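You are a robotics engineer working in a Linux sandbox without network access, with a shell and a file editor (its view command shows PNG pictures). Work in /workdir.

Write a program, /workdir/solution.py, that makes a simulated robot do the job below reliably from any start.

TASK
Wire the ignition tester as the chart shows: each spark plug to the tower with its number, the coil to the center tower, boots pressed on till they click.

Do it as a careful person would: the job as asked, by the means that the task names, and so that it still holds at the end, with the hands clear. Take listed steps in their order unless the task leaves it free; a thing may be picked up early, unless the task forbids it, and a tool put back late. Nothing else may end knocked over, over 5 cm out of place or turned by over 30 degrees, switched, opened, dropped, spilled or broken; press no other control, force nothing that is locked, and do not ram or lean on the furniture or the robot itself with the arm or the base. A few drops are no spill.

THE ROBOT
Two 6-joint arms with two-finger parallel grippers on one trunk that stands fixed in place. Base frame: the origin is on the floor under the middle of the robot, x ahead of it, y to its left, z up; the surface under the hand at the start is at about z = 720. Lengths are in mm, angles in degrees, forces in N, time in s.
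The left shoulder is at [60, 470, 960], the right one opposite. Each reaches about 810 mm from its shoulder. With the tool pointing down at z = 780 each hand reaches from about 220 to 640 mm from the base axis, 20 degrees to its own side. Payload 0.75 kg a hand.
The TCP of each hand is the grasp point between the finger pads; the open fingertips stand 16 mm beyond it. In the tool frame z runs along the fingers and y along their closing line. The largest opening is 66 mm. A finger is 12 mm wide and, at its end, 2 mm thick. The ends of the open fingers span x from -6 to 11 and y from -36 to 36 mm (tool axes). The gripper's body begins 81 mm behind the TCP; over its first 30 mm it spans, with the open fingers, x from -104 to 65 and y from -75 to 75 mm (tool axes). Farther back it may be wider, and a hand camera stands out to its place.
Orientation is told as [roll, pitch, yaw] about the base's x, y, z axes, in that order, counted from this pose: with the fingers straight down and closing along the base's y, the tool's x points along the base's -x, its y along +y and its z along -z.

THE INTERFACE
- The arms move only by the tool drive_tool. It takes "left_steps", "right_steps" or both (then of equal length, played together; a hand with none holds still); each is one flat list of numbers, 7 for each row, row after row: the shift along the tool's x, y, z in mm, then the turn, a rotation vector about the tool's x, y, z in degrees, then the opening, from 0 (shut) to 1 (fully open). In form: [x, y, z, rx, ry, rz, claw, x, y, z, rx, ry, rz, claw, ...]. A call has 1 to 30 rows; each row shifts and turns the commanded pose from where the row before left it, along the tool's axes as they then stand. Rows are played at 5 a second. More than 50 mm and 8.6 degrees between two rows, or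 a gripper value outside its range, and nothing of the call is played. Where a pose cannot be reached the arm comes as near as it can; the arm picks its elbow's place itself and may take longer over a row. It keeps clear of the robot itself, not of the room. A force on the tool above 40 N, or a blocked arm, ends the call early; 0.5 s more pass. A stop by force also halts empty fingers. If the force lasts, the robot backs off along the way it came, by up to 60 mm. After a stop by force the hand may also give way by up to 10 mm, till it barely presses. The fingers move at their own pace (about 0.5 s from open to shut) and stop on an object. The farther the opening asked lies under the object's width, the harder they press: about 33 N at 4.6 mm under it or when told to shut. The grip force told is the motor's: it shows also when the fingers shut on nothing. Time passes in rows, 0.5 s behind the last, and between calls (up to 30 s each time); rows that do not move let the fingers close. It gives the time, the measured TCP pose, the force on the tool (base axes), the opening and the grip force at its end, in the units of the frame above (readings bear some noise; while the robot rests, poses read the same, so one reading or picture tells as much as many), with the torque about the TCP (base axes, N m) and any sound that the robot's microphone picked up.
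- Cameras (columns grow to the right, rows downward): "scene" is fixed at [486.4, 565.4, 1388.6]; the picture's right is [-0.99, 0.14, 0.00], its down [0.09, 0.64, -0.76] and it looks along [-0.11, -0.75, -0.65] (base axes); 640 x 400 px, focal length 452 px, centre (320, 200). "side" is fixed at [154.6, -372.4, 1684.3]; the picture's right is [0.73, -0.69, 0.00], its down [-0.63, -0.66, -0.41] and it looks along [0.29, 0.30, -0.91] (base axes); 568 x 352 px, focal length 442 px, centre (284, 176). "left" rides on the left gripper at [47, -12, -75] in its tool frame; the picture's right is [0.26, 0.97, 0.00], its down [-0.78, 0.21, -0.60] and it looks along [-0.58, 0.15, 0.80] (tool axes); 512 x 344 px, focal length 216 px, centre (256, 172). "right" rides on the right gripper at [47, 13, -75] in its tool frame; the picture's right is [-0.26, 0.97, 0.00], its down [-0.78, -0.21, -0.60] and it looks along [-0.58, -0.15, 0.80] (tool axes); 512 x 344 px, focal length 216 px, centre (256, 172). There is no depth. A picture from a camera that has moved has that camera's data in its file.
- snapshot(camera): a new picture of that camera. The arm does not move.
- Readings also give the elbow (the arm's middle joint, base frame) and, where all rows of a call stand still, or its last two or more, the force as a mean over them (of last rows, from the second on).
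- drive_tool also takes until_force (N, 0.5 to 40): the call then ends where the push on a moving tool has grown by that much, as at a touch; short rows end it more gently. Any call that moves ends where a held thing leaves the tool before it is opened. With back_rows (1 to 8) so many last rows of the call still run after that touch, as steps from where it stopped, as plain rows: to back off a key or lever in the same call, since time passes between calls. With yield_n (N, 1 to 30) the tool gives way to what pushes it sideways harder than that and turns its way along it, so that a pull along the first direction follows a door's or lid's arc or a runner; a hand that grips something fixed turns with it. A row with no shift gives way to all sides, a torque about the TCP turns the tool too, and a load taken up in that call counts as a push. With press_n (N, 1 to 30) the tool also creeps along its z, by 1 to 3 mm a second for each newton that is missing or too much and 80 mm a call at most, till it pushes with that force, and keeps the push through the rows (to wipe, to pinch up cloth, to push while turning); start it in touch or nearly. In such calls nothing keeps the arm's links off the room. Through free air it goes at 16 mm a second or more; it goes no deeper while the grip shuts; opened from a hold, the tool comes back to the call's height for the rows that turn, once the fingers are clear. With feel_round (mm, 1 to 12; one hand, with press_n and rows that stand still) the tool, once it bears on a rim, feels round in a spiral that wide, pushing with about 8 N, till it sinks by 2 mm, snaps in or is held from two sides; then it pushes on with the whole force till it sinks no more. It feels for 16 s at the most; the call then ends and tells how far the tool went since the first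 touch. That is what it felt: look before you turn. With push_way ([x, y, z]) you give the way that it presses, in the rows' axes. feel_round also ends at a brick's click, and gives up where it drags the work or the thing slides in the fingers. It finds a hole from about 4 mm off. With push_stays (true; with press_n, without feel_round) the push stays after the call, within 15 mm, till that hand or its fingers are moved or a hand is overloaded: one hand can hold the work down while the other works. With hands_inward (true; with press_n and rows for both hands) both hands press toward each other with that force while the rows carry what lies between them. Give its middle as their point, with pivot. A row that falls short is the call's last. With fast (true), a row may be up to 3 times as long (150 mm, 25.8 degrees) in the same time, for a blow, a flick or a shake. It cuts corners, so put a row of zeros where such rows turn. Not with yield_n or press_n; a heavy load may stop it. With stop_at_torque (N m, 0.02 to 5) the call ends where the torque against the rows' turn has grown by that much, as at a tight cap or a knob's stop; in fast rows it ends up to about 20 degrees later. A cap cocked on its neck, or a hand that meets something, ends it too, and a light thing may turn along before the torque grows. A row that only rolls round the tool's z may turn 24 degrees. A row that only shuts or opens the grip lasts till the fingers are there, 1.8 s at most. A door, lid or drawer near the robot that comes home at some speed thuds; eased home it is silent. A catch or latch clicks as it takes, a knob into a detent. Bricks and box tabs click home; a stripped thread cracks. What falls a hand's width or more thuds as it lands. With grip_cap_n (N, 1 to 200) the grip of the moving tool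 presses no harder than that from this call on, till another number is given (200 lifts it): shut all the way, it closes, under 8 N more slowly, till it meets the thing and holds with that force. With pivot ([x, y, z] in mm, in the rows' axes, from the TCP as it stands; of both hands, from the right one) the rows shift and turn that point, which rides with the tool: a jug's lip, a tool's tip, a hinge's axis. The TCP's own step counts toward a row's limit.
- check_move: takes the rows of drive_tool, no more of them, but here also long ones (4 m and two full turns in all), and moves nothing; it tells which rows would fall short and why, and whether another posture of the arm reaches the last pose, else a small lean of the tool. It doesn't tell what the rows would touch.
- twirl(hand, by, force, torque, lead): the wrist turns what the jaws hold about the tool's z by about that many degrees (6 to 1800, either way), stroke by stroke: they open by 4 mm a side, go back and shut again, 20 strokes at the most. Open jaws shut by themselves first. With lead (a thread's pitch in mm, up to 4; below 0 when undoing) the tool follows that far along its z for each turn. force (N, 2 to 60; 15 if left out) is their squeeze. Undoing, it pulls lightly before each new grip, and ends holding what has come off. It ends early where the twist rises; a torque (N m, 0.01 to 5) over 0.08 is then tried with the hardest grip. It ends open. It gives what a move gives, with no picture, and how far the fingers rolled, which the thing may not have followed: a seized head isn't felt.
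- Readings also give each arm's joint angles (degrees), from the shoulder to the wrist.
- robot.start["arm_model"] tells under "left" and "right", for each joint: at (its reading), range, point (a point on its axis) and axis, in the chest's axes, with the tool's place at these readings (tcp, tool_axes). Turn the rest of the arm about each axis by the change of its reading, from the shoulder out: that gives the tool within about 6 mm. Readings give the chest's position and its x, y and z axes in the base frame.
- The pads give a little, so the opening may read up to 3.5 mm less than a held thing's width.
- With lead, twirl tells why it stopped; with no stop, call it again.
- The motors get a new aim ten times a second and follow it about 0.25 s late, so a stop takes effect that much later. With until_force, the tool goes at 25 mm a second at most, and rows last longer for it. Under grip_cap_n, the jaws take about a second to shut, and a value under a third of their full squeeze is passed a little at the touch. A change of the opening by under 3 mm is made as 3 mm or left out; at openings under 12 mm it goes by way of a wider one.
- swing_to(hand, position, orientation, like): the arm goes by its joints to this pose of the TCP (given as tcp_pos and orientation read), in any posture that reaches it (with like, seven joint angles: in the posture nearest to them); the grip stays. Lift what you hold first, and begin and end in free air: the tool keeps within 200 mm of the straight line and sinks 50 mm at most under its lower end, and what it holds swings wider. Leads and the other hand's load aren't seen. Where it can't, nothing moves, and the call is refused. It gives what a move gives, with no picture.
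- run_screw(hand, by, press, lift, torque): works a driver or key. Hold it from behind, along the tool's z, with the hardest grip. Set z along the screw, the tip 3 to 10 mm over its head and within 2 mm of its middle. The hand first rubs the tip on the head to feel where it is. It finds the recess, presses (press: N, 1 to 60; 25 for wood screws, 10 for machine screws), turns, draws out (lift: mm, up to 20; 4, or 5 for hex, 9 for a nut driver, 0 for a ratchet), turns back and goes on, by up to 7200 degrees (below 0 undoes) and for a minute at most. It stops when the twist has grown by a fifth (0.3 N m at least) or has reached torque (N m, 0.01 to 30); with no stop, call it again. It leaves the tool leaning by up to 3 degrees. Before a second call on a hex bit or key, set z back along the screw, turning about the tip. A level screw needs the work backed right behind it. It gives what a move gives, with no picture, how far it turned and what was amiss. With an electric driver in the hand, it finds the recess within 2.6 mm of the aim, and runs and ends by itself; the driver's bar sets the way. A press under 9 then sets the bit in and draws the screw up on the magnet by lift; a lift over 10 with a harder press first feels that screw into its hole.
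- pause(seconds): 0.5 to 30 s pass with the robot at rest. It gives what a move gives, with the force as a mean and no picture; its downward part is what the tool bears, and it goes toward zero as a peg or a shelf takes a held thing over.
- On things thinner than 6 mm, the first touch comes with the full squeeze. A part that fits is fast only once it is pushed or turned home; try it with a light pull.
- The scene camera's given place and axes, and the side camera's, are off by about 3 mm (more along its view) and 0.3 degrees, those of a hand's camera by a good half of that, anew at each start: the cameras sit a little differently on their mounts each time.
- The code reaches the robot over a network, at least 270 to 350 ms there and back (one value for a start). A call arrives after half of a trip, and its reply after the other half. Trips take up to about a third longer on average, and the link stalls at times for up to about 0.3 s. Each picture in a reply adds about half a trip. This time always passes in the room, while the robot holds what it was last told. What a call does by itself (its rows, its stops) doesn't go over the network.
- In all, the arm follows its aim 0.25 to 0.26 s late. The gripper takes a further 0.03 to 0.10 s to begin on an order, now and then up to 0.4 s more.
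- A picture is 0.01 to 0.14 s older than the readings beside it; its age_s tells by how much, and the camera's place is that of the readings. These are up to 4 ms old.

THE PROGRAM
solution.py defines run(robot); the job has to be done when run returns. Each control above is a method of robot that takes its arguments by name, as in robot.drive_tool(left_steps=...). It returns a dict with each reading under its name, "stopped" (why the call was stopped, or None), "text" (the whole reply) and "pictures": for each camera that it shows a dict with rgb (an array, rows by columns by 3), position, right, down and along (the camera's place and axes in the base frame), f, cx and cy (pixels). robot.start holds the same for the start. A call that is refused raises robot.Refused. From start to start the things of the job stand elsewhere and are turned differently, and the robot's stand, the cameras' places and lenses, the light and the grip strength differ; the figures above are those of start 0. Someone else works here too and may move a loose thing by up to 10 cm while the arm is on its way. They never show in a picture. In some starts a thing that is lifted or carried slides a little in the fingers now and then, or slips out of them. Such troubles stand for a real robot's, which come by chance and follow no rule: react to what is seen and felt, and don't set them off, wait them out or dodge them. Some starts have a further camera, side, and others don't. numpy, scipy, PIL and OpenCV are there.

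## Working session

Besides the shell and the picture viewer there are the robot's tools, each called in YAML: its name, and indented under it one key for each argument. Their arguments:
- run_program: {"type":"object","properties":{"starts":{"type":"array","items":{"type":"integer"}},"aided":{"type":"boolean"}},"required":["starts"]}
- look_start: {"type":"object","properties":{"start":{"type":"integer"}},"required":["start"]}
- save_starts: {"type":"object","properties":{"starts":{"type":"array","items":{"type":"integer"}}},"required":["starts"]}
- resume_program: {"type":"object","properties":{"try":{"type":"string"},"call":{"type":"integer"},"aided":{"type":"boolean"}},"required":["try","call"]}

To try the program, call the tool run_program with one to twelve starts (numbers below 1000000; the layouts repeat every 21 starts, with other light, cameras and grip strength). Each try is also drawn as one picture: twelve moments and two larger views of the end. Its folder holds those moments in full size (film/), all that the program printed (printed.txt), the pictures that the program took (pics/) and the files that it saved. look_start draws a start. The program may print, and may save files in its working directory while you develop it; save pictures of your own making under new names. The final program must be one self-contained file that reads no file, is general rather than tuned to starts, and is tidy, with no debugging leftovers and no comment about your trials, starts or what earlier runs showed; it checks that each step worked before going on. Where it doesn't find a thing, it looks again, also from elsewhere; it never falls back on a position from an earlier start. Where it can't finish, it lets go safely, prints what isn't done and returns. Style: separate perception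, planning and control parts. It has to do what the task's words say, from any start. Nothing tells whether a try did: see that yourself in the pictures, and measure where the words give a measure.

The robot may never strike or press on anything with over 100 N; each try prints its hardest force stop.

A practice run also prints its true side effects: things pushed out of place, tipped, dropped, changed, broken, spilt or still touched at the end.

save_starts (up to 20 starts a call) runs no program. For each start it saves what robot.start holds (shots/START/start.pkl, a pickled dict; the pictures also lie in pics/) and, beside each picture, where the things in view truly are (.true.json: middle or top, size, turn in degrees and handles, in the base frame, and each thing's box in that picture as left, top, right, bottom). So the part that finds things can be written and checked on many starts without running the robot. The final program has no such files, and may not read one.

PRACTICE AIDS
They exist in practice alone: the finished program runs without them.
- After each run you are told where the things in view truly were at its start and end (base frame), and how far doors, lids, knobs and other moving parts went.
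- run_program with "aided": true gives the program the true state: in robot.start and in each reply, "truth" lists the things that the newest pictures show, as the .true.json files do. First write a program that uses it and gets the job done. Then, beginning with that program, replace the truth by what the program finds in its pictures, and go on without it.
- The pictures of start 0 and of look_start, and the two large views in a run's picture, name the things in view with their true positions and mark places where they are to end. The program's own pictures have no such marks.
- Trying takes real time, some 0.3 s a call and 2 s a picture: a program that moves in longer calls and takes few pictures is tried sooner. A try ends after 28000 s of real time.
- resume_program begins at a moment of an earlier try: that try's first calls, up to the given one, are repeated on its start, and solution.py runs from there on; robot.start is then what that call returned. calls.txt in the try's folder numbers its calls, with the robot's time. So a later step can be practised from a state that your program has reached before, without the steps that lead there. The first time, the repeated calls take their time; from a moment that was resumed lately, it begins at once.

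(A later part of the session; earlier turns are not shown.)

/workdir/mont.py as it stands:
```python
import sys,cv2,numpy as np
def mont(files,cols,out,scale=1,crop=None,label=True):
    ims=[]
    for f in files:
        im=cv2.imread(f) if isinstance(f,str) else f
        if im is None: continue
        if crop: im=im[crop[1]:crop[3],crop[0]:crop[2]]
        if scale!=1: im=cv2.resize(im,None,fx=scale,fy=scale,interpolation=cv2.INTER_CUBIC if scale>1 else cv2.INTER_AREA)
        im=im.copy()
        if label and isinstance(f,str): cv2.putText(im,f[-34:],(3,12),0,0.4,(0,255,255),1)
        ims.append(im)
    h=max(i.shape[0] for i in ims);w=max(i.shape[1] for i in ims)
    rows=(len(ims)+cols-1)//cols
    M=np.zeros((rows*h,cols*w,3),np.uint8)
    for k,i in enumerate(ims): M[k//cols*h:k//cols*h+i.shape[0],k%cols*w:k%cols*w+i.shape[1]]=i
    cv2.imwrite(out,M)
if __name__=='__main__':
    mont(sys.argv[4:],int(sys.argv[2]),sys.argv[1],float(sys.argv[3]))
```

run_program:
  starts: [0,1,2,8,13,15]

```text
start 0: the program ran to its end; ended at 1096 s after 580 calls; force stops 2, the hardest at 47 N; side effects: none; picture: runs/015_start0/film.png
truly, at the start (base frame, mm): plug lead middle [402.0, -151.0, 729.0]; lead boot middle [514.0, 40.0, 735.0], turned 138.0 degrees; lead boot middle [337.0, -363.0, 729.0], turned -12.0 degrees; plug lead middle [382.0, -42.0, 725.0]; lead boot middle [338.0, 177.0, 729.0], turned 13.0 degrees; lead boot middle [393.0, -264.0, 729.0], turned -2.0 degrees; plug lead middle [404.0, -178.0, 725.0]; lead boot middle [400.0, 46.0, 729.0], turned 1.0 degrees; lead boot middle [407.0, -402.0, 729.0], turned 0.0 degrees; plug lead middle [456.0, -110.0, 725.0]; lead boot middle [460.0, 114.0, 729.0], turned -1.0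 degrees; lead boot middle [455.0, -334.0, 729.0], turned -1.0 degrees; coil lead middle [539.0, 157.0, 816.0]; lead boot middle [528.0, 92.0, 865.0], turned -91.0 degrees; lead boot middle [416.0, 189.0, 729.0], turned -92.0 degrees; green-banded pushrod middle [495.0, -544.0, 809.0], turned -91.0 degrees
truly, at the end (base frame, mm): plug lead middle [547.0, -166.0, 933.0]; lead boot middle [557.0, -28.0, 860.0], turned -1.0 degrees; lead boot middle [521.0, -288.0, 806.0], turned -87.0 degrees; plug lead middle [540.0, -176.0, 947.0]; lead boot middle [556.0, -90.0, 860.0], turned 120.0 degrees; lead boot middle [522.0, -239.0, 807.0], turned 153.0 degrees; plug lead middle [529.0, -226.0, 937.0]; lead boot middle [524.0, -103.0, 860.0], turned 53.0 degrees; lead boot middle [519.0, -338.0, 806.0], turned -164.0 degrees; plug lead middle [509.0, -130.0, 949.0]; lead boot middle [481.0, -57.0, 860.0], turned 63.0 degrees; lead boot middle [522.0, -189.0, 808.0], turned -166.0 degrees; coil lead middle [519.0, -10.0, 908.0]; lead boot middle [528.0, 92.0, 865.0], turned -86.0 degrees; lead boot middle [525.0, -58.0, 860.0], turned -118.0 degrees; thumb screw middle [481.0, 513.0, 844.0], turned -91.0 degrees
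plug 4: the lead slipped out of the fingers
tower 4: the boot for it is not found
center tower: the way to center tower is blocked
center tower: the way to a free place is blocked
center tower: the boot for it is not found
Done: all nine boots clicked home.

start 1: the program ran to its end; ended at 1129 s after 572 calls; force stops 2, the hardest at 46 N; side effects: none; picture: runs/015_start1/film.png
truly, at the start (base frame, mm): plug lead middle [339.0, -113.0, 725.0]; lead boot middle [356.0, 111.0, 729.0], turned -5.0 degrees; lead boot middle [319.0, -336.0, 729.0], turned -6.0 degrees; plug lead middle [386.0, -108.0, 725.0]; lead boot middle [403.0, 115.0, 729.0], turned -5.0 degrees; lead boot middle [367.0, -331.0, 729.0], turned -5.0 degrees; plug lead middle [369.0, -178.0, 728.0]; lead boot middle [432.0, 37.0, 730.0], turned -28.0 degrees; lead boot middle [322.0, -397.0, 729.0], turned -11.0 degrees; plug lead middle [562.0, -120.0, 730.0]; lead boot middle [474.0, 73.0, 729.0], turned -172.0 degrees; lead boot middle [731.0, -255.0, 729.0], turned 61.0 degrees; coil lead middle [563.0, 139.0, 816.0]; lead boot middle [548.0, 75.0, 865.0], turned -95.0 degrees; lead boot middle [442.0, 179.0, 729.0], turned -96.0 degrees; green-banded pushrod middle [477.0, -558.0, 809.0], turned -95.0 degrees
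truly, at the end (base frame, mm): plug lead middle [532.0, -246.0, 938.0]; lead boot middle [533.0, -119.0, 860.0], turned 8.0 degrees; lead boot middle [514.0, -354.0, 807.0], turned -136.0 degrees; plug lead middle [549.0, -191.0, 947.0]; lead boot middle [564.0, -108.0, 860.0], turned 68.0 degrees; lead boot middle [521.0, -255.0, 806.0], turned -150.0 degrees; plug lead middle [554.0, -184.0, 931.0]; lead boot middle [569.0, -47.0, 860.0], turned 130.0 degrees; lead boot middle [517.0, -304.0, 807.0], turned 134.0 degrees; plug lead middle [516.0, -165.0, 941.0]; lead boot middle [526.0, -204.0, 806.0], turned -83.0 degrees; lead boot middle [492.0, -72.0, 860.0], turned -82.0 degrees; coil lead middle [554.0, 26.0, 895.0]; lead boot middle [548.0, 75.0, 865.0], turned -91.0 degrees; lead boot middle [536.0, -75.0, 860.0], turned 177.0 degrees; thumb screw middle [526.0, 498.0, 844.0], turned -95.0 degrees
center tower: the way to center tower is blocked
center tower: the fingers closed to 17 mm
Done: all nine boots clicked home.

start 2: the program ran to its end; ended at 1938 s after 939 calls; force stops 17, the hardest at 57 N; side effects: none; picture: runs/015_start2/film.png
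truly, at the start (base frame, mm): plug lead middle [323.0, -221.0, 725.0]; lead boot middle [345.0, 2.0, 729.0], turned -6.0 degrees; lead boot middle [298.0, -443.0, 729.0], turned -6.0 degrees; plug lead middle [363.0, -112.0, 725.0]; lead boot middle [374.0, 111.0, 729.0], turned -3.0 degrees; lead boot middle [351.0, -336.0, 729.0], turned -3.0 degrees; plug lead middle [395.0, -218.0, 725.0]; lead boot middle [417.0, 5.0, 729.0], turned -6.0 degrees; lead boot middle [374.0, -441.0, 729.0], turned -6.0 degrees; plug lead middle [441.0, -144.0, 725.0]; lead boot middle [458.0, 79.0, 729.0], turned -4.0 degrees; lead boot middle [427.0, -368.0, 729.0], turned -4.0 degrees; coil lead middle [556.0, 107.0, 816.0]; lead boot middle [541.0, 42.0, 865.0], turned -95.0 degrees; lead boot middle [435.0, 146.0, 729.0], turned -96.0 degrees; green-banded pushrod middle [468.0, -590.0, 809.0], turned -95.0 degrees
truly, at the end (base frame, mm): plug lead middle [507.0, -148.0, 935.0]; lead boot middle [518.0, -237.0, 806.0], turned 7.0 degrees; lead boot middle [485.0, -104.0, 860.0], turned -168.0 degrees; plug lead middle [558.0, -227.0, 933.0]; lead boot middle [561.0, -80.0, 872.0], turned 68.0 degrees; lead boot middle [510.0, -337.0, 807.0], turned -159.0 degrees; plug lead middle [547.0, -225.0, 946.0]; lead boot middle [557.0, -141.0, 860.0], turned 132.0 degrees; lead boot middle [514.0, -287.0, 806.0], turned -154.0 degrees; plug lead middle [526.0, -276.0, 937.0]; lead boot middle [525.0, -151.0, 860.0], turned 47.0 degrees; lead boot middle [505.0, -387.0, 807.0], turned -133.0 degrees; coil lead middle [500.0, 49.0, 814.0]; lead boot middle [540.0, 42.0, 865.0], turned -93.0 degrees; lead boot middle [364.0, 32.0, 733.0], turned -120.0 degrees; thumb screw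 middle [520.0, 465.0, 844.0], turned -95.0 degrees
tower 3: the way to tower 3 is blocked
tower 3: the boot is stuck on the post
tower 3: the boot lies otherwise than it seemed
tower 3: the way to a free place is blocked
tower 3: the fingers closed to 0 mm
tower 3: the boot lies otherwise than it seemed
tower 3: the way to a free place is blocked
tower 3: the way to a free place is blocked
tower 2: the post is not seen where it should be
tower 2: the post is not seen where it should be
plug 4: the way to plug 4 is blocked
tower 4: the boot for it is not found
center tower: the way to center tower is blocked
center tower: the arm was stopped over the post
Not done: no boot on tower 3, center tower

start 8: the program ran to its end; ended at 881 s after 485 calls; force stops 0; side effects: none; picture: runs/015_start8/film.png
truly, at the start (base frame, mm): plug lead middle [337.0, -100.0, 725.0]; lead boot middle [307.0, 122.0, 729.0], turned 7.0 degrees; lead boot middle [364.0, -322.0, 729.0], turned 7.0 degrees; plug lead middle [376.0, -8.0, 725.0]; lead boot middle [346.0, 214.0, 729.0], turned 7.0 degrees; lead boot middle [404.0, -230.0, 729.0], turned 7.0 degrees; plug lead middle [418.0, -79.0, 725.0]; lead boot middle [392.0, 143.0, 729.0], turned 7.0 degrees; lead boot middle [443.0, -302.0, 729.0], turned 7.0 degrees; plug lead middle [433.0, -8.0, 725.0]; lead boot middle [400.0, 214.0, 729.0], turned 9.0 degrees; lead boot middle [468.0, -229.0, 729.0], turned 9.0 degrees; coil lead middle [504.0, 262.0, 816.0]; lead boot middle [503.0, 196.0, 865.0], turned -83.0 degrees; lead boot middle [378.0, 276.0, 729.0], turned -84.0 degrees; dented float middle [431.0, 489.0, 730.0], turned -83.0 degrees
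truly, at the end (base frame, mm): plug lead middle [517.0, -31.0, 948.0]; lead boot middle [477.0, 42.0, 860.0], turned 71.0 degrees; lead boot middle [537.0, -82.0, 807.0], turned -160.0 degrees; plug lead middle [553.0, -66.0, 947.0]; lead boot middle [556.0, 20.0, 860.0], turned 113.0 degrees; lead boot middle [543.0, -132.0, 806.0], turned -176.0 degrees; plug lead middle [558.0, -56.0, 931.0]; lead boot middle [548.0, 81.0, 860.0], turned 116.0 degrees; lead boot middle [549.0, -181.0, 806.0], turned 179.0 degrees; plug lead middle [548.0, -119.0, 937.0]; lead boot middle [527.0, 3.0, 860.0], turned 101.0 degrees; lead boot middle [555.0, -231.0, 806.0], turned -171.0 degrees; coil lead middle [517.0, 149.0, 892.0]; lead boot middle [503.0, 196.0, 865.0], turned -79.0 degrees; lead boot middle [521.0, 47.0, 860.0], turned -128.0 degrees; thumb screw middle [396.0, 606.0, 844.0], turned -83.0 degrees
center tower: the way to center tower is blocked
Done: all nine boots clicked home.

start 13: the program ran to its end; ended at 1780 s after 939 calls; force stops 0; side effects: none; picture: runs/015_start13/film.png
truly, at the start (base frame, mm): plug lead middle [317.0, -162.0, 724.0]; lead boot middle [293.0, 59.0, 715.0], turned -18.0 degrees; lead boot middle [319.0, -386.0, 729.0], turned -3.0 degrees; plug lead middle [354.0, -52.0, 725.0]; lead boot middle [348.0, 172.0, 729.0], turned 4.0 degrees; lead boot middle [353.0, -276.0, 729.0], turned 1.0 degrees; plug lead middle [386.0, -175.0, 725.0]; lead boot middle [407.0, 48.0, 729.0], turned -5.0 degrees; lead boot middle [365.0, -398.0, 729.0], turned -5.0 degrees; plug lead middle [440.0, -109.0, 725.0]; lead boot middle [460.0, 114.0, 729.0], turned -5.0 degrees; lead boot middle [423.0, -332.0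, 729.0], turned -5.0 degrees; coil lead middle [556.0, 153.0, 816.0]; lead boot middle [541.0, 88.0, 865.0], turned -95.0 degrees; lead boot middle [435.0, 192.0, 729.0], turned -96.0 degrees; green-banded pushrod middle [471.0, -545.0, 809.0], turned -94.0 degrees
truly, at the end (base frame, mm): plug lead middle [542.0, -175.0, 947.0]; lead boot middle [558.0, -95.0, 860.0], turned 101.0 degrees; lead boot middle [515.0, -241.0, 806.0], turned -153.0 degrees; plug lead middle [522.0, -239.0, 935.0]; lead boot middle [526.0, -106.0, 860.0], turned -110.0 degrees; lead boot middle [507.0, -340.0, 808.0], turned -156.0 degrees; plug lead middle [533.0, -144.0, 905.0]; lead boot middle [595.0, -52.0, 754.0], turned 132.0 degrees; lead boot middle [451.0, -282.0, 887.0], turned 25.0 degrees; plug lead middle [546.0, -173.0, 932.0]; lead boot middle [563.0, -33.0, 860.0], turned -32.0 degrees; lead boot middle [511.0, -291.0, 807.0], turned -48.0 degrees; coil lead middle [541.0, 52.0, 892.0]; lead boot middle [541.0, 88.0, 865.0], turned -95.0 degrees; lead boot middle [529.0, -61.0, 860.0], turned -94.0 degrees; thumb screw middle [518.0, 511.0, 844.0], turned -95.0 degrees
plug 3: the post is not seen where it should be
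plug 3: the post is not seen where it should be
tower 3: the boot lies otherwise than it seemed
tower 3: the fingers met something
tower 3: the boot lies otherwise than it seemed
plug 2: the boot is not where it was
plug 4: the boot did not click
tower 4: the boot for it is not found
tower 4: the boot for it is not found
plug 1: the boot for it is not found
plug 1: the boot for it is not found
plug 1: the boot for it is not found
plug 1: the boot for it is not found
plug 1: the boot for it is not found
plug 1: the boot for it is not found
plug 1: the boot for it is not found
plug 1: the boot for it is not found
Not done: no boot on plug 1, tower 1

start 15: the program ran to its end; ended at 1216 s after 610 calls; force stops 1, the hardest at 40 N; side effects: none; picture: runs/015_start15/film.png
truly, at the start (base frame, mm): plug lead middle [363.0, -264.0, 725.0]; lead boot middle [380.0, -41.0, 729.0], turned -5.0 degrees; lead boot middle [343.0, -487.0, 729.0], turned -5.0 degrees; plug lead middle [416.0, -189.0, 725.0]; lead boot middle [428.0, 34.0, 729.0], turned -3.0 degrees; lead boot middle [401.0, -413.0, 729.0], turned -3.0 degrees; plug lead middle [442.0, -268.0, 725.0]; lead boot middle [471.0, -45.0, 729.0], turned -8.0 degrees; lead boot middle [413.0, -490.0, 729.0], turned -8.0 degrees; plug lead middle [487.0, -167.0, 725.0]; lead boot middle [517.0, 55.0, 729.0], turned -7.0 degrees; lead boot middle [459.0, -390.0, 729.0], turned -7.0 degrees; coil lead middle [604.0, 72.0, 816.0]; lead boot middle [588.0, 7.0, 865.0], turned -95.0 degrees; lead boot middle [483.0, 112.0, 729.0], turned -96.0 degrees; dented float middle [580.0, 309.0, 730.0], turned -95.0 degrees
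truly, at the end (base frame, mm): plug lead middle [555.0, -217.0, 947.0]; lead boot middle [531.0, -138.0, 860.0], turned 69.0 degrees; lead boot middle [563.0, -272.0, 806.0], turned -172.0 degrees; plug lead middle [568.0, -310.0, 938.0]; lead boot middle [571.0, -186.0, 860.0], turned 76.0 degrees; lead boot middle [550.0, -421.0, 806.0], turned -134.0 degrees; plug lead middle [585.0, -257.0, 947.0]; lead boot middle [603.0, -176.0, 860.0], turned 87.0 degrees; lead boot middle [559.0, -321.0, 806.0], turned -164.0 degrees; plug lead middle [591.0, -250.0, 933.0]; lead boot middle [609.0, -114.0, 860.0], turned 0.0 degrees; lead boot middle [555.0, -371.0, 808.0], turned -169.0 degrees; coil lead middle [566.0, 85.0, 811.0]; lead boot middle [588.0, 7.0, 865.0], turned -83.0 degrees; lead boot middle [465.0, 36.0, 730.0], turned -24.0 degrees; thumb screw middle [570.0, 431.0, 844.0], turned -95.0 degrees
tower 1: the boot for it is not found
center tower: the boot for it is out of reach
center tower: the way to a free place is blocked
Not done: no boot on center tower
```

```bash
cd /workdir
cat > lg.sh <<'EOF'
#!/bin/bash
# lg.sh run from to : compact log
awk -v a=$2 -v b=$3 '$1>=a && $1<=b' runs/$1/log.txt | grep -v "${4:-XXXX}" | sed 's/  */ /g' | cut -c1-${5:-200}
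EOF
chmod +x lg.sh; for s in 0 1 2 8 13 15; do echo == $s; grep "SETBACK\| plan \|  ! " runs/015_start$s/log.txt | grep -v snap | sed 's/  */ /g' | cut -c1-190; done
```

```text
== 0
36 plan plug 3 right [-182. -308. 13.] 1.95 [-180.9 -302.1 14. ]
125 plan tower 3 left [-66. 70. 28.] 2.57 [-66.1 66.8 32.9]
207 plan plug 2 right [-128. -209. 13.] 6.2 [-128.2 -202.8 13.8]
299 plan tower 2 right [-70. 99. 25.] 10.34 [-67.9 96.3 30.4]
388 plan plug 4 right [-110. -345. 9.] 4.99 [-110.8 -339.2 9. ]
409 ! ['stopped in row 3 (right hand): the held thing left the tool; the commanded pose is now the measured one']
409 SETBACK plug 4 the lead slipped out of the fingers
440 plan plug 4 right [-106. -347. 9.] 8.9 [-106.3 -340.5 9. ]
529 SETBACK tower 4 the boot for it is not found
582 plan tower 4 right [-73. -27. 26.] 4.15 [-71.2 -29. 31.7]
662 plan plug 1 right [ -62. -277. 9.] 11.32 [ -62.4 -270.5 9. ]
750 plan tower 1 left [-61. 170. 25.] 1.91 [-60.5 166.7 29.3]
832 plan center tower left [-113. 245. 9.] 11.33 [-107.2 245.3 9. ]
851 SETBACK center tower the way to center tower is blocked
885 plan center tower left [ 24. 171. 32.] 29.54 [-170.1 -125.1 9. ] [ 12.7 201.5 94.5]
938 ! ['stopped in row 24 (left hand): the arm was blocked; the commanded pose is now the measured one']
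938 SETBACK center tower the way to a free place is blocked
942 ! ['stopped in row 5 (left hand): the force on the tool passed its limit at 47 N (the readings are from after the stop); the commanded pose is now the measured one']
949 ! ["left hand out of reach, approached as far as the arm can: row 10 (row 10: the arm can't take that pose from this posture; short by 19.0 mm and 6.0 degrees)"]
950 ! ["left hand out of reach, approached as far as the arm can: row 1 (row 1: the arm can't take that pose from this posture; short by 14.0 mm and 4.0 degrees)"]
959 ! ['heard: thud']
973 SETBACK center tower the boot for it is not found
1025 plan center tower left [-156. 206. 13.] 12.28 [-151.7 210.5 14.6]
1087 ! ['stopped in row 4 (left hand): the force on the tool passed its limit at 40 N (the readings are from after the stop); the commanded pose is now the measured one']
1089 ! ["left hand out of reach, approached as far as the arm can: row 8 (row 8: the arm can't take that pose from this posture; short by 22.0 mm and 7.0 degrees)"]
== 1
33 plan plug 3 right [-186. -340. 9.] 4.34 [-185.4 -334.1 9. ]
95 ! ['heard: thud']
120 plan tower 3 left [-94. 69. 25.] 4.37 [-93.4 65.1 29.4]
202 plan plug 2 right [-148. -270. 9.] 5.39 [-147.8 -264.2 9. ]
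289 plan tower 2 right [-80. 108. 25.] 6.32 [-78.4 104.7 30.2]
372 plan plug 4 right [-195. -279. 9.] 5.72 [-194.8 -273.2 9. ]
458 plan tower 4 right [ -59. -101. 26.] 5.7 [ -58.3 -100.2 32. ]
538 plan plug 1 right [-74. 144. 9.] 14.42 [-73.3 138.1 9. ]
622 plan tower 1 right [ 88. -160. 22.] 10.48 [-174.2 -102.2 9. ] [ -42.2 -194.9 154. ]
694 plan tower 1 right [ 39. -128. 26.] 9.39 [-178.8 -5.1 9. ] [ -42.9 -205.5 117.3]
768 plan tower 1 right [-209. -317. 21.] 1.69 [-204.6 -315.8 24.8]
849 plan center tower left [-115. 245. 9.] 11.83 [-109.2 244.8 9. ]
868 SETBACK center tower the way to center tower is blocked
903 plan center tower right [ 41. 170. 9.] 19.96 [-122.6 -245. 9. ] [ -5.4 149.3 162.8]
948 SETBACK center tower the fingers closed to 17 mm
949 ! ['stopped in row 3 (right hand): the force on the tool passed its limit at 40 N (the readings are from after the stop); the commanded pose is now the measured one']
986 plan center tower left [-163. 154. 9.] 25.43 [-136.7 46.4 9. ] [ 3.3 200.6 61.8]
1036 ! ['heard: thud']
1060 plan center tower left [-163. 213. 9.] 22.7 [-157.1 211.3 9. ]
1120 ! ['stopped in row 3 (left hand): the force on the tool passed its limit at 46 N (the readings are from after the stop); the commanded pose is now the measured one']
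== 2
32 plan plug 3 right [-158. -242. 9.] 5.66 [-158.5 -236.2 9. ]
119 plan tower 3 left [-92. 54. 25.] 3.93 [-90.9 50.7 29.8]
143 SETBACK tower 3 the way to tower 3 is blocked
179 plan tower 3 right [-133. 57. 25.] 3.39 [-131.8 53.5 29.4]
226 ! ['stopped in row 3 (right hand): the force on the tool passed its limit at 40 N (the readings are from after the stop); the commanded pose is now the measured one']
234 ! ['stopped in row 3 (right hand): the force on the tool passed its limit at 40 N (the readings are from after the stop); the commanded pose is now the measured one']
234 SETBACK tower 3 the boot is stuck on the post
265 plan tower 3 right [ 32. 31. 142.] 6.24 [ 32. 31.2 147.8]
275 SETBACK tower 3 the boot lies otherwise than it seemed
307 plan tower 3 right [ 35. 32. 141.] 7.74 [-157.7 -74.3 9. ] [ 31.6 29.7 190.7]
349 ! ['stopped in row 3 (right hand): the force on the tool passed its limit at 40 N (the readings are from after the stop); the commanded pose is now the measured one']
351 ! ['stopped in row 4 (right hand): the force on the tool passed its limit at 41 N (the readings are from after the stop); the commanded pose is now the measured one']
351 SETBACK tower 3 the way to a free place is blocked
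352 ! ['stopped in row 3 (right hand): the force on the tool passed its limit at 40 N (the readings are from after the stop); the commanded pose is now the measured one']
354 ! ['stopped in row 3 (right hand): the force on the tool passed its limit at 57 N (the readings are from after the stop); the commanded pose is now the measured one']
355 ! ['stopped in row 3 (right hand): the force on the tool passed its limit at 50 N (the readings are from after the stop); the commanded pose is now the measured one']
388 plan tower 3 right [ 31. 31. 140.] 10.9 [ 30.9 30.9 146.1]
412 SETBACK tower 3 the fingers closed to 0 mm
413 ! ['stopped in row 1 (right hand): the force on the tool passed its limit at 42 N (the readings are from after the stop); the commanded pose is now the measured one']
415 ! ['stopped in row 4 (right hand): the force on the tool passed its limit at 52 N (the readings are from after the stop); the commanded pose is now the measured one']
440 plan tower 3 right [ 31. 31. 141.] 13.82 [ 31.2 30.9 147.1]
451 SETBACK tower 3 the boot lies otherwise than it seemed
483 plan tower 3 right [ 32. 31. 141.] 7.41 [-148.6 -57.5 9. ] [ 33. 27.5 191. ]
525 ! ['stopped in row 2 (right hand): the force on the tool passed its limit at 40 N (the readings are from after the stop); the commanded pose is now the measured one']
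525 SETBACK tower 3 the way to a free place is blocked
527 ! ['stopped in row 3 (right hand): the force on the tool passed its limit at 40 N (the readings are from after the stop); the commanded pose is now the measured one']
528 ! ['stopped in row 3 (right hand): the force on the tool passed its limit at 51 N (the readings are from after the stop); the commanded pose is now the measured one']
530 ! ['stopped in row 3 (right hand): the force on the tool passed its limit at 49 N (the readings are from after the stop); the commanded pose is now the measured one']
561 plan tower 3 right [ 32. 33. 147.] 7.05 [-163.5 -57.8 9. ] [ 29.8 21.9 195.3]
601 ! ['stopped in row 2 (right hand): the force on the tool passed its limit at 40 N (the readings are from after the stop); the commanded pose is now the measured one']
601 SETBACK tower 3 the way to a free place is blocked
603 ! ['stopped in row 4 (right hand): the force on the tool passed its limit at 40 N (the readings are from after the stop); the commanded pose is now the measured one']
605 ! ['stopped in row 3 (right hand): the force on the tool passed its limit at 48 N (the readings are from after the stop); the commanded pose is now the measured one']
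606 ! ['stopped in row 2 (right hand): the force on the tool passed its limit at 42 N (the readings are from after the stop); the commanded pose is now the measured one']
639 plan plug 2 right [-126. -346. 9.] 5.15 [-125.8 -340.5 9. ]
730 plan tower 2 right [-92. 116. 24.] 5.95 [-90.6 112.3 28.8]
758 SETBACK tower 2 the post is not seen where it should be
798 plan tower 2 right [-131. 68. 26.] 7.79 [-129.4 66.4 31.4]
826 SETBACK tower 2 the post is not seen where it should be
866 plan tower 2 right [-125. 11. 25.] 7.87 [-125. 11. 31.4]
946 plan plug 4 right [-201. -355. 9.] 6.28 [-200.5 -348.6 9.7]
972 ! ["right hand out of reach, approached as far as the arm can: row 14 (row 14: the arm can't take that pose from this posture; short by 9.0 mm and 4.0 degrees)"]
972 SETBACK plug 4 the way to plug 4 is blocked
1008 plan plug 4 right [ -80. -268. 9.] 6.46 [ -80.4 -262.1 9. ]
1093 SETBACK tower 4 the boot for it is not found
1146 plan tower 4 right [-74. 9. 26.] 4.43 [-73.4 5.9 31.3]
1227 plan plug 1 right [-170. 156. 9.] 13.12 [-170.5 150.1 9. ]
1311 plan tower 1 right [ -83. -418. 25.] 8.71 [ -82. -414.1 29.4]
1399 plan center tower left [-114. 250. 9.] 13.27 [-143.8 165.6 9. ] [-107.6 249.6 9. ]
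1462 plan center tower left [-137. 167. 9.] 23.94 [-110.8 68.9 9. ] [-89.1 179.4 13.9]
1532 plan center tower left [-132. 89. 9.] 12.28 [-127.8 93.2 9. ]
1562 SETBACK center tower the way to center tower is blocked
1603 plan center tower left [-139. 164. 9.] 13.98 [-157.5 96.3 9. ] [-95.6 140.1 15.2]
1675 plan center tower right [-147. 127. 26.] 9.5 [-146.1 126.5 32.1]
1707 ! ['stopped in row 2 (right hand): the arm was blocked; the commanded pose is now the measured one']
1707 SETBACK center tower the arm was stopped over the post
1748 plan center tower left [-155. 85. 14.] 11.45 [-166.3 162. 9. ] [-149.7 83.5 15.1]
1814 plan center tower left [-166. 150. 9.] 17.86 [-125.4 65.2 9. ] [-162. 145.5 9. ]
1862 ! ['left hand out of reach, approached as far as the arm can: row 13 (row 13: joint 4 at its end (1 is at the shoulder); short by 19.0 mm and 5.0 degrees)']
1890 plan center tower right [-141. 51. 15.] 17.3 [-179.8 -66. 9. ] [-135.4 50.7 16.5]
== 8
31 plan plug 3 right [-119. -337. 9.] 4.95 [-118.7 -330.6 9. ]
117 plan tower 3 left [-104. 58. 25.] 3.47 [-102.8 54.8 29.4]
199 plan plug 2 right [-149. -262. 9.] 5.3 [-149.4 -255.5 9. ]
282 plan tower 2 right [-108. 95. 25.] 7.41 [-107. 92. 29.7]
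360 plan plug 4 right [ -86. -267. 9.] 5.98 [ -85.8 -261.2 9. ]
447 plan tower 4 left [-90. 11. 25.] 4.08 [-89.4 7.7 29.2]
526 plan plug 1 right [-200. -347. 9.] 6.43 [-199.9 -341.3 9. ]
608 plan tower 1 left [-118. 96. 26.] 2.9 [-116.6 95.2 31.8]
684 plan center tower left [-113. 245. 9.] 11.14 [-107.5 244.7 9. ]
702 SETBACK center tower the way to center tower is blocked
735 plan center tower left [-158. 184. 9.] 16.99 [-161.6 -20.5 9. ] [ 11.8 208.7 72.1]
817 plan center tower left [-133. 56. 9.] 20.22 [-128.5 60.6 9. ]
== 13
32 plan plug 3 right [-138. -347. 13.] 4.95 [-137.5 -341. 13.5]
63 SETBACK plug 3 the post is not seen where it should be
104 plan plug 3 right [-154. -307. 16.] 4.95 [-154.7 -301.7 17.8]
135 SETBACK plug 3 the post is not seen where it should be
173 plan plug 3 right [ -85. -278. 9.] 5.26 [ -84.6 -271.9 9. ]
261 plan tower 3 left [-105. -16. 25.] 4.74 [-105.2 -16.7 31.3]
273 SETBACK tower 3 the boot lies otherwise than it seemed
305 plan tower 3 left [-104. -15. 25.] 8.49 [-104.2 -15.1 31. ]
321 ! ['left hand out of reach, approached as far as the arm can: row 2 (row 2: joint 2 at its end (1 is at the shoulder); short by 8.0 mm and 2.0 degrees)']
321 SETBACK tower 3 the fingers met something
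351 plan tower 3 left [-104. -16. 25.] 12.24 [-104.5 -16.1 31.2]
363 SETBACK tower 3 the boot lies otherwise than it seemed
395 plan tower 3 right [-105. -16. 25.] 10.16 [-109.9 -122. 9. ] [-102.2 -17.9 75.2]
450 ! ['heard: thud']
474 plan tower 3 left [-95. 83. 23.] 3.35 [-93.9 78.3 27.5]
555 plan plug 2 right [-155. -237. 20.] 3.75 [-155.1 -231.3 22.8]
566 SETBACK plug 2 the boot is not where it was
598 plan plug 2 right [-183. -340. 9.] 6.74 [-182.7 -334.4 9. ]
687 plan tower 2 right [-182. 96. 22.] 4.4 [-178.2 93. 25.6]
766 plan plug 4 right [-155. -238. 23.] 13.83 [-155. -232.2 24.7]
922 SETBACK plug 4 the boot did not click
963 plan plug 4 right [-161. -228. 9.] 7.34 [-161.2 -221.9 9. ]
1024 ! ["right hand out of reach, approached as far as the arm can: row 6 (row 6: the arm can't take that pose from this posture; short by 13.0 mm and 3.0 degrees)"]
1049 SETBACK tower 4 the boot for it is not found
1102 SETBACK tower 4 the boot for it is not found
1157 plan tower 4 right [ 11. -53. 20.] 46.34 [-159.8 -94.4 9. ] [ -3.2 -106.7 101.5]
1231 plan tower 4 right [-175. -69. 24.] 9.04 [-174.3 -73.4 27.7]
1316 SETBACK plug 1 the boot for it is not found
1368 SETBACK plug 1 the boot for it is not found
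1420 SETBACK plug 1 the boot for it is not found
1473 SETBACK plug 1 the boot for it is not found
1527 SETBACK plug 1 the boot for it is not found
1580 SETBACK plug 1 the boot for it is not found
1634 SETBACK plug 1 the boot for it is not found
1687 SETBACK plug 1 the boot for it is not found
1719 plan center tower left [-115. 265. 9.] 10.69 [-109.6 263.3 9. ]
== 15
29 plan plug 3 right [ -93. -258. 9.] 3.6 [ -92.9 -252. 9. ]
119 plan tower 3 right [-34. 97. 44.] 4.2 [-34.1 94.3 49.5]
205 plan plug 2 right [-130. -361. 9.] 4.44 [-129.7 -354.9 9. ]
288 plan tower 2 right [-82. 114. 25.] 7.59 [-80.5 110.3 29.3]
366 plan plug 4 right [-149. -286. 9.] 4.99 [-149.3 -280. 9. ]
450 plan tower 4 right [-116. -98. 25.] 4.2 [-115.6 -97.7 30.8]
524 plan plug 1 right [-199. -366. 9.] 6.36 [-198.6 -360.4 9. ]
604 SETBACK tower 1 the boot for it is not found
652 plan tower 1 right [-187. 73. 26.] 3.44 [-185.3 71.1 31.3]
734 SETBACK center tower the boot for it is out of reach
786 plan center tower left [-82. 319. 9.] 26.05 [-134.2 -71.3 9. ] [ 50.6 231.6 69.1]
851 plan center tower left [-188. 174. 9.] 51.11 [-174.2 101. 9. ] [-182.4 174.7 9. ]
908 plan center tower left [-168. 97. 9.] 37.53 [-163.2 192. 9. ] [-162.3 99.9 9. ]
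949 ! ['stopped in row 19 (left hand): the force on the tool passed its limit at 40 N (the readings are from after the stop); the commanded pose is now the measured one']
949 SETBACK center tower the way to a free place is blocked
953 ! ['left hand out of reach, approached as far as the arm can: row 16 (row 16: joint 6 at its end (1 is at the shoulder); short by 3.0 mm and 6.0 degrees)']
970 ! ["left hand out of reach, approached as far as the arm can: row 2 (row 2: the arm would meet the robot's body; short by 5.0 mm and 1.0 degrees)"]
999 plan center tower left [-83. 184. 9.] 30.38 [-173.2 140.5 9. ] [-60.9 249.6 4. ]
1056 plan center tower right [-112. 116. 9.] 12.02 [-149.6 -36.2 9. ] [-112.8 121.9 9. ]
1118 plan center tower left [-95. 208. 9.] 28.53 [-147.7 137.7 9. ] [-93.2 213.4 9. ]
1175 plan center tower left [-90. 88. 31.] 17.29 [-165.7 -32.2 9. ] [ 7.2 218.1 48.1]
```

```bash
cd /workdir && ./lg.sh 015_start2 119 236 "boot [0-9]\|option"; echo; ./lg.sh 015_start2 745 760 "boot [0-9]\|option";  ./lg.sh 015_start2 815 828 "boot [0-9]\|option"
```

```text
119 plan tower 3 left [-92. 54. 25.] 3.93 [-90.9 50.7 29.8]
126 path 3 1 0.0 True
131 look left True 0.51 127 2.96
131 closer 0.66 [-0.6 -1.9 0.8] 0.67
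133 down [12.3 -9.6 -5.1 -0. -0.1 -0. ] [-8.3 11.6 5. ]
134 down [ 3.8 -2.9 -0.5 0.3 -0.2 0.2] [-9.2 15.2 4.2]
136 down [-1.7 -0.8 2.7 -0.3 -0.2 -0. ] [-9.7 15.7 4.6]
137 down [-1.5 -0.4 2.9 -0.2 -0.3 -0.2] [ 7. -11.4 -4.4]
138 width 16.8
140 path 4 2 0.0 True
143 seating -24.74 3.69 [ 54.1 55.1 46.5 -47.9 28. 49.7]
143 look left False 0.0 0 0.0
143 hold [25.1 1.8 15.7] 68.95 0.93
143 SETBACK tower 3 the way to tower 3 is blocked
143 path 4 6 0.0 True
153 path 2 0 0.0 True
156 look left True 0.54 205 0.07
156 path 2 0 0.0 True
158 look left True 0.56 131 0.09
158 path 2 0 0.0 True
162 look left True 0.57 271 0.07
162 path 2 0 0.0 True
166 path 2 0 0.0 True
169 look right True 0.63 418 0.15
169 path 2 0 0.0 True
171 look right True 0.73 291 0.06
171 path 2 0 0.0 True
176 look right True 0.69 417 0.72
176 path 2 0 0.0 True
179 plan tower 3 right [-133. 57. 25.] 3.39 [-131.8 53.5 29.4]
186 path 2 0 0.3 True
190 look right True 0.68 208 0.82
190 closer 0.84 [-2.2 -1. 1.1] 2.98
192 down [11.6 -2.9 -7.1 0.2 -0.2 0.6] [ 6.6 16.1 -8. ]
193 down [ 0.6 -0.4 -7.3 -0.1 0.3 0.2] [ -4.3 -10.1 4. ]
194 down [-1.8 -0.1 -0.3 -0.4 0.3 -0. ] [-2.9 -5.6 4.3]
196 down [ 0.3 -0.3 0.3 -0.1 -0.3 -0.2] [ -5.5 -13.3 3.8]
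197 width 17.6
199 path 4 4 0.0 True
203 seating -16.99 2.63 [ 53. 53.1 48. -56. 71.7 92.7]
203 look right True 0.6 97 2.54
203 hold [21.7 0.1 23.5] 57.03 0.92
205 al [-1.8 3. 23.1] [-0.4 0.3 -0.6] [2.4 3.5 3.3]
206 al [-1.4 0.4 10. ] [ 0.4 -0.1 -0.3] [-12.1 -17.4 1.8]
206 look right True 0.65 167 2.43
206 hold [21.9 0.1 23.1] 58.68 0.84
208 al [-0.9 1.1 7.5] [-0.1 -0.1 -0. ] [-1.2 -3.6 3.2]
209 al [-0.3 0.6 4. ] [ 0.1 -0. -0.1] [1.3 1.9 3.3]
210 al [ 0.1 -0.1 1. ] [ 0.4 -0.1 -0.1] [0.8 2.8 4.3]
214 pr [ 1.1 0.2 -8.9] [ 0.1 0.4 -0.2] [-13.1 -24.5 5.2] [ 6.5 10.6 0. ]
215 pr [ 1. -0.2 -12.9] [ 1.2 0.4 -1. ] [-6.4 -9.5 7. ] [ 3. 2.1 -3. ]
217 pr [ 1. -0.2 -14.4] [-0.1 0.3 0.4] [-6.9 -9.5 7.7] [ 3.6 2.7 -3. ]
218 pr [ 1.1 0. -14.7] [-0.1 -0.1 0.2] [-5.7 -4.9 9. ] [ 3.8 3.2 -3. ]
220 pr [ 1.2 0. -15.2] [-0.1 -0.1 0.1] [-3.1 -4.7 12.3] [ 4.8 6.5 -6. ]
221 pr [ 0.9 0.3 -15.8] [0. 0. 0.1] [ 0.2 1.7 14.6] [ 7.3 9.9 -9. ]
223 pr [ 1.2 0.7 -16.8] [ 0.4 0.1 -0.4] [ -9.5 -15.8 18.6] [ 11.8 17.2 -12. ]
224 pr [ 0.9 0.7 -17.6] [ 0.6 0.2 -0.4] [-1.4 -2.3 21.3] [ 10.4 14. -15. ]
226 ! ['stopped in row 3 (right hand): the force on the tool passed its limit at 40 N (the readings are from after the stop); the commanded pose is now the measured one']
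226 pr [ 0.6 0.4 -18. ] [ 0.3 0.1 -0.3] [-10.8 -17.5 24.9] [0. 0. 0.]
228 pr [ 0.6 0.5 -17.8] [ 0.1 0.2 -0.1] [ 7. 12.9 -2.2] [-4.2 -4.9 1.5]
230 pr [ -0.3 0.4 -17.6] [ 0.1 0.2 -0.1] [-1.7 -7.6 -7.2] [-4.3 -3.4 3. ]
231 pr [ -0.5 0.1 -17.3] [-0.1 -0.3 0.3] [14.7 24.9 -9.9] [ -9.7 -14.2 4.5]
233 pr [ -0.5 0.1 -17.6] [-0.2 -0.3 0.4] [ 17.7 27.1 -14.9] [-5.3 -5.6 6. ]
234 ! ['stopped in row 3 (right hand): the force on the tool passed its limit at 40 N (the readings are from after the stop); the commanded pose is now the measured one']
234 pr [ -0.1 0.1 -16.7] [ 0.1 -0.3 0.2] [ 20.9 29.6 -18.2] [0. 0. 0.]
234 SETBACK tower 3 the boot is stuck on the post

746 down [ 0.4 4.1 3.9 0.7 -0. 0.2] [ -7.5 -17.9 4.9]
747 down [-0.1 -0.7 -0.1 0. 0.2 -0.2] [-3.5 -6.9 -2. ]
748 width 16.2
750 path 4 2 0.0 True
755 seating 20.51 2.11 [ 41.2 25.7 97. -72.8 21.3 88.3]
755 look right False 0.23 11 0.03
755 hold [22.1 -0.3 24.5] 54.96 0.87
757 al [-4.1 3.1 20.7] [ 0.5 -1. -1. ] [-0.4 1.5 4.1]
758 al [-1.3 0.8 11.7] [-0.3 -0.3 -0.4] [-1.5 -0.9 3. ]
758 look right False 0.36 48 0.62
758 hold [22.1 -0.4 24.4] 55.57 0.9
758 SETBACK tower 2 the post is not seen where it should be
758 path 4 2 0.0 True
816 down [-1.2 -0.2 0. -0.1 0. 0.1] [ 9.2 20.5 -7.7]
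817 width 17.2
819 path 3 1 0.0 True
823 seating 20.51 2.29 [ 40.9 26.1 93. -50.4 24.7 65.9]
823 look right False 0.35 39 0.08
823 hold [20.3 -0.4 25.4] 48.37 0.87
825 al [-2.4 2.1 19.5] [ 0.2 -0.7 -0.5] [-0.8 0.5 3.4]
826 al [-0.5 0.4 13.5] [ 0.1 -0.6 -0.5] [1.8 1.7 4.5]
826 look right False 0.41 55 1.55
826 hold [20.3 -0.4 25.3] 48.24 0.92
826 SETBACK tower 2 the post is not seen where it should be
826 path 4 2 0.0 True
```

```bash
cd /workdir && ls runs/015_start2/pics | head -8; ls runs/015_start2/pics | wc -l; sed -n 1,12p runs/015_start2/calls.txt | cut -c1-150; grep -n snapshot runs/015_start2/calls.txt | sed -n 20,40p | cut -c1-100
```

```text
000_left.json
000_left.png
000_right.json
000_right.png
000_scene.json
000_scene.png
000_side.json
000_side.png
544
1 0.2 s snapshot
2 0.7 s snapshot
3 1.2 s snapshot
4 5.2 s drive_tool
5 7.3 s drive_tool
6 7.6 s snapshot
7 10.3 s drive_tool
8 10.7 s snapshot
9 14.4 s drive_tool
10 14.8 s snapshot
11 18.4 s drive_tool
12 21.8 s drive_tool
64:64 115.5 s snapshot
66:66 119.7 s snapshot
67:67 120.4 s snapshot
70:70 131.1 s snapshot
78:78 143.8 s snapshot
84:84 156.0 s snapshot
86:86 158.8 s snapshot
88:88 162.2 s snapshot
91:91 168.9 s snapshot
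93:93 171.8 s snapshot
95:95 175.8 s snapshot
97:97 179.7 s snapshot
98:98 180.4 s snapshot
101:101 190.2 s snapshot
109:109 203.0 s snapshot
112:112 206.4 s snapshot
135:135 240.6 s snapshot
137:137 243.4 s snapshot
139:139 247.5 s snapshot
142:142 254.6 s snapshot
144:144 257.4 s snapshot
```

```bash
cd /workdir && ./lg.sh 015_start13 40 136 "boot [0-9]\|option\|path\|down" | head -40; cat > pk.py <<'EOF'
import sys,glob,re
from mont import mont
def pics_at(run,times):
    out=[]
    calls=[l.split() for l in open(f'/workdir/runs/{run}/calls.txt')]
    sn=[(int(c[0]),float(c[1])) for c in calls if c[3]=='snapshot']
    fs=sorted(glob.glob(f'/workdir/runs/{run}/pics/*.png'));fs=[f for f in fs if not f.split('/')[-1].startswith('000')]
    fs.sort(key=lambda f:int(f.split('/')[-1].split('_')[0]))
    assert len(fs)==len(sn),(len(fs),len(sn))
    for t in times:
        k=min(range(len(sn)),key=lambda k:abs(sn[k][1]-t-0.6));out.append(fs[k])
    return out
if __name__=='__main__':
    fs=[]
    for a in sys.argv[3:]:
        run,ts=a.split(':');fs+=pics_at(run,[float(t) for t in ts.split(',')])
    print(fs);mont(fs,int(sys.argv[1]),'v/m.png',float(sys.argv[2]))
EOF
python pk.py 3 1 015_start13:60,63,135 015_start2:143,758,826
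```

```text
46 look right False 0.95 19 0.03
46 closer 0.9 [ 5.5 -1.9 -0.2] 4.27
52 width 16.7
60 seating 26.92 1.2 [ 23.3 20.9 134.2 -3.5 -40.1 -4.2]
60 look right True 0.45 56 3.88
60 hold [25.3 0.8 22.7] 65.69 0.83
62 al [-2.5 -0.7 20.1] [ 0.4 -0.1 -0.2] [-6.6 -3. 4.9]
63 al [ 0.7 0.3 14.2] [-0.4 0.2 0.2] [-5.9 -2.4 6.3]
63 look right False 0.34 59 1.55
63 hold [25.4 0.8 22.5] 65.85 0.9
63 SETBACK plug 3 the post is not seen where it should be
80 look right True 0.61 405 0.17
82 look right True 0.74 287 0.3
86 look right True 0.7 422 0.29
94 look left True 0.62 230 0.23
96 look left True 0.67 158 0.08
100 look left True 0.65 301 0.11
104 plan plug 3 right [-154. -307. 16.] 4.95 [-154.7 -301.7 17.8]
117 look right True 0.59 47 0.75
117 closer 0.96 [-0.7 0.2 0.8] 5.22
124 width 16.9
132 seating 26.83 1.05 [ 23.1 22.1 132.4 -3.1 -39.1 -4.5]
132 look right False 0.39 39 0.11
132 hold [26.9 0.8 17.4] 67.5 0.86
134 al [ 0.9 -0.4 23. ] [0.1 0.1 0.3] [-5.6 -3.2 5.7]
135 al [ 1.6 -1.3 13.6] [0.1 0.1 0.4] [-6.7 -2.5 5.8]
135 look right False 0.25 37 0.85
135 hold [27.2 0.9 16.7] 68.35 0.84
135 SETBACK plug 3 the post is not seen where it should be
['/workdir/runs/015_start13/pics/038_right.png', '/workdir/runs/015_start13/pics/041_right.png', '/workdir/runs/015_start13/pics/085_right.png', '/workdir/runs/015_start2/pics/097_left.png', '/workdir/runs/015_start2/pics/409_right.png', '/workdir/runs/015_start2/pics/444_right.png']
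```

View /workdir/v/m.png

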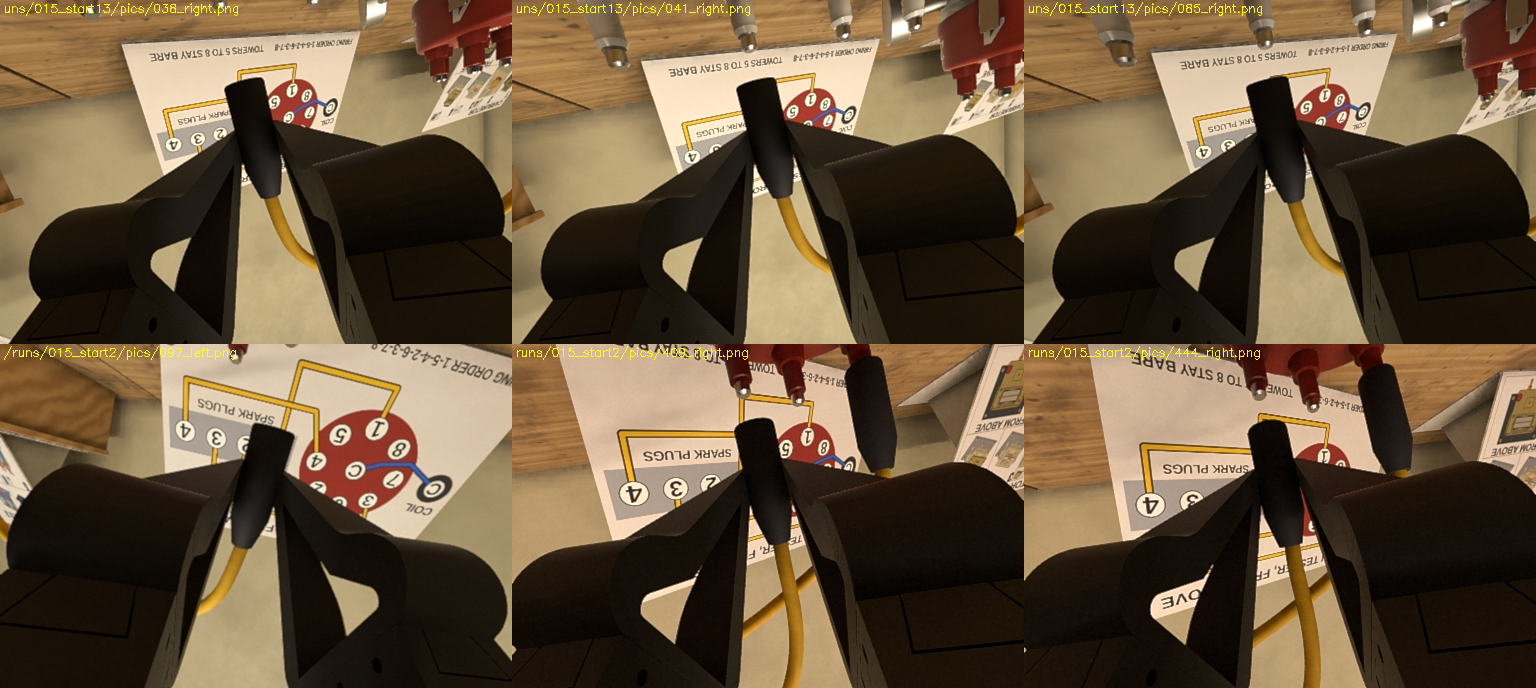

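```bash
cd /workdir && ./lg.sh 015_start13 766 930 "boot [0-9]\|option\|path\|down" | awk 'NR<42 || /hold|look|SETB/' | cut -c1-110
```

```text
766 plan plug 4 right [-155. -238. 23.] 13.83 [-155. -232.2 24.7]
777 look right True 0.59 51 1.48
777 closer 0.6 [-4.8 -1.5 0.6] 8.45
784 width 15.4
791 seating 3.22 1.09 [ 28. 19. 131.2 40.8 -34.4 -27.9]
791 look right False 0.29 15 0.3
791 hold [26.9 -1.8 15.7] 69.29 0.68
793 seating -2.78 1.55 [ 32.1 24.5 131. 43.5 -49.6 -20.8]
793 look right False 0.61 14 2.61
793 hold [27.3 -1.8 14.8] 70.68 0.74
795 al [-0.3 0.4 22.5] [ 0.1 0.1 -0.1] [-0.9 -0.8 5.8]
796 al [-0.5 -0.4 13.4] [ 0.4 0.4 -0.1] [-4.8 -4.8 6. ]
796 look right True 0.42 35 0.99
796 hold [27.4 -1.8 14.6] 70.84 0.79
798 al [1.5 1. 9.4] [ 0. 0.1 -0. ] [-5.1 -4.4 5.4]
799 al [1.3 0.6 6.1] [-0.2 0.6 0. ] [2.6 1.4 3.7]
801 al [-0.1 0.7 1.5] [-0.2 -0.2 -0.1] [0.9 1.5 2.7]
804 pr [ 0.9 1.8 -1.6] [ 0.3 0.7 -0.2] [-9.9 -5.2 17. ] [-5.1 -1.5 0. ]
805 pr [ -5. 2. -15.9] [-0. 1. 0.1] [-0.1 1. 3.4] [-9.3 -2.9 -0. ]
806 pr [ -5. 2.7 -17.6] [ 0. -1.6 -0.2] [-3. -1.2 6.9] [-7.6 -0.5 -0. ]
808 pr [ -4.9 2.5 -17.5] [ 0.1 -0.8 -0.3] [-4.4 -6.6 8.8] [-7.7 0.5 -0. ]
809 pr [ -4.9 2.5 -17.9] [ 0.4 0. -0.3] [-4.8 -3.7 12.5] [-8.6 -1.7 -3. ]
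811 pr [ -4.6 2.5 -17.8] [ 0.2 0.3 -0.2] [-4.8 -4.2 15.3] [-9.7 -2.3 -6. ]
812 pr [ -4.7 2.1 -18. ] [0.2 0.3 0.1] [-2.7 -1.2 18.8] [-10.9 -3.1 -9. ]
814 pr [ -4.8 2.4 -17.9] [0.2 0.2 0.1] [-4.3 -2.1 20.2] [-10.7 -2. -12. ]
815 pr [ -4.8 2.3 -18.1] [0.1 0.1 0.1] [-2.1 -1.8 25.4] [-11.6 -1.6 -15. ]
816 pr [ -4.8 2.3 -18.1] [0.2 0.1 0. ] [-2.7 -4.2 30.1] [-11.1 -1. -18. ]
818 pr [ -4.6 2. -17.9] [0.2 0. 0. ] [ 1.9 0.4 34.9] [-15.6 -3.6 -21. ]
819 pr [ -4.5 2.1 -18.2] [ 0.3 0. -0. ] [-5.5 -5.5 31.2] [ -8.1 0.2 -19.1]
821 pr [ -4.6 1.8 -18. ] [ 0.3 0. -0.1] [-0.4 -2. 34.1] [-14.3 -3.1 -20.9]
822 pr [ -4.7 2. -18.3] [ 0.1 0. -0.1] [-6.8 -3. 31.7] [ -8.2 -0.8 -19.8]
824 pr [ -4.7 1.6 -18. ] [ 0.1 0. -0.1] [-2. -4.8 38.2] [-15.1 -2.6 -21.1]
825 pr [ -4.6 1.9 -18.1] [0.1 0. 0. ] [-7.1 -4.5 34.3] [-10. -1.9 -15.9]
828 pr [ -5. 1.9 -18.1] [-0.7 0.1 0.3] [-1. 3.2 5. ] [-15.6 -6. 1.5]
830 pr [-10. -0.7 -24.2] [-0.9 -0.1 0.2] [ 3.3 2.7 -5.9] [-17.9 -5.8 3. ]
831 pr [ -9.4 -0.9 -20.8] [-0.3 -2. 0.5] [ 5.1 4.1 -7.7] [-17.7 -5.9 4.5]
833 pr [ -7.7 -0.1 -15.8] [ 0.4 -0.9 0. ] [ 5.3 3.1 -10.5] [-16.4 -5.2 6. ]
834 pr [-5.8 0.8 -9.7] [ 0.1 -0.1 0.1] [ 4.9 4. -10.5] [-14.9 -5. 7.5]
836 pr [-3.4 3.3 -0.9] [-0.3 0.6 0.1] [ 4.4 4.8 -11.5] [-13.7 -4.4 9. ]
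837 pr [-3.3 6.1 5.7] [-0.6 1.2 -0.3] [ 4.6 3.1 -11. ] [-12.8 -3.2 10.5]
840 al [-0. -4.1 21.2] [ 0.3 -0.2 0.5] [-6.7 -4.3 3.1]
841 look right True 0.48 40 0.72
841 hold [28. -2.4 13.3] 74.38 0.64
868 look right True 0.46 37 0.16
868 hold [28.2 -2.7 12.6] 75.8 0.61
897 look right True 0.49 38 0.49
897 hold [28.6 -2.9 11.3] 77.89 0.59
922 SETBACK plug 4 the boot did not click
```

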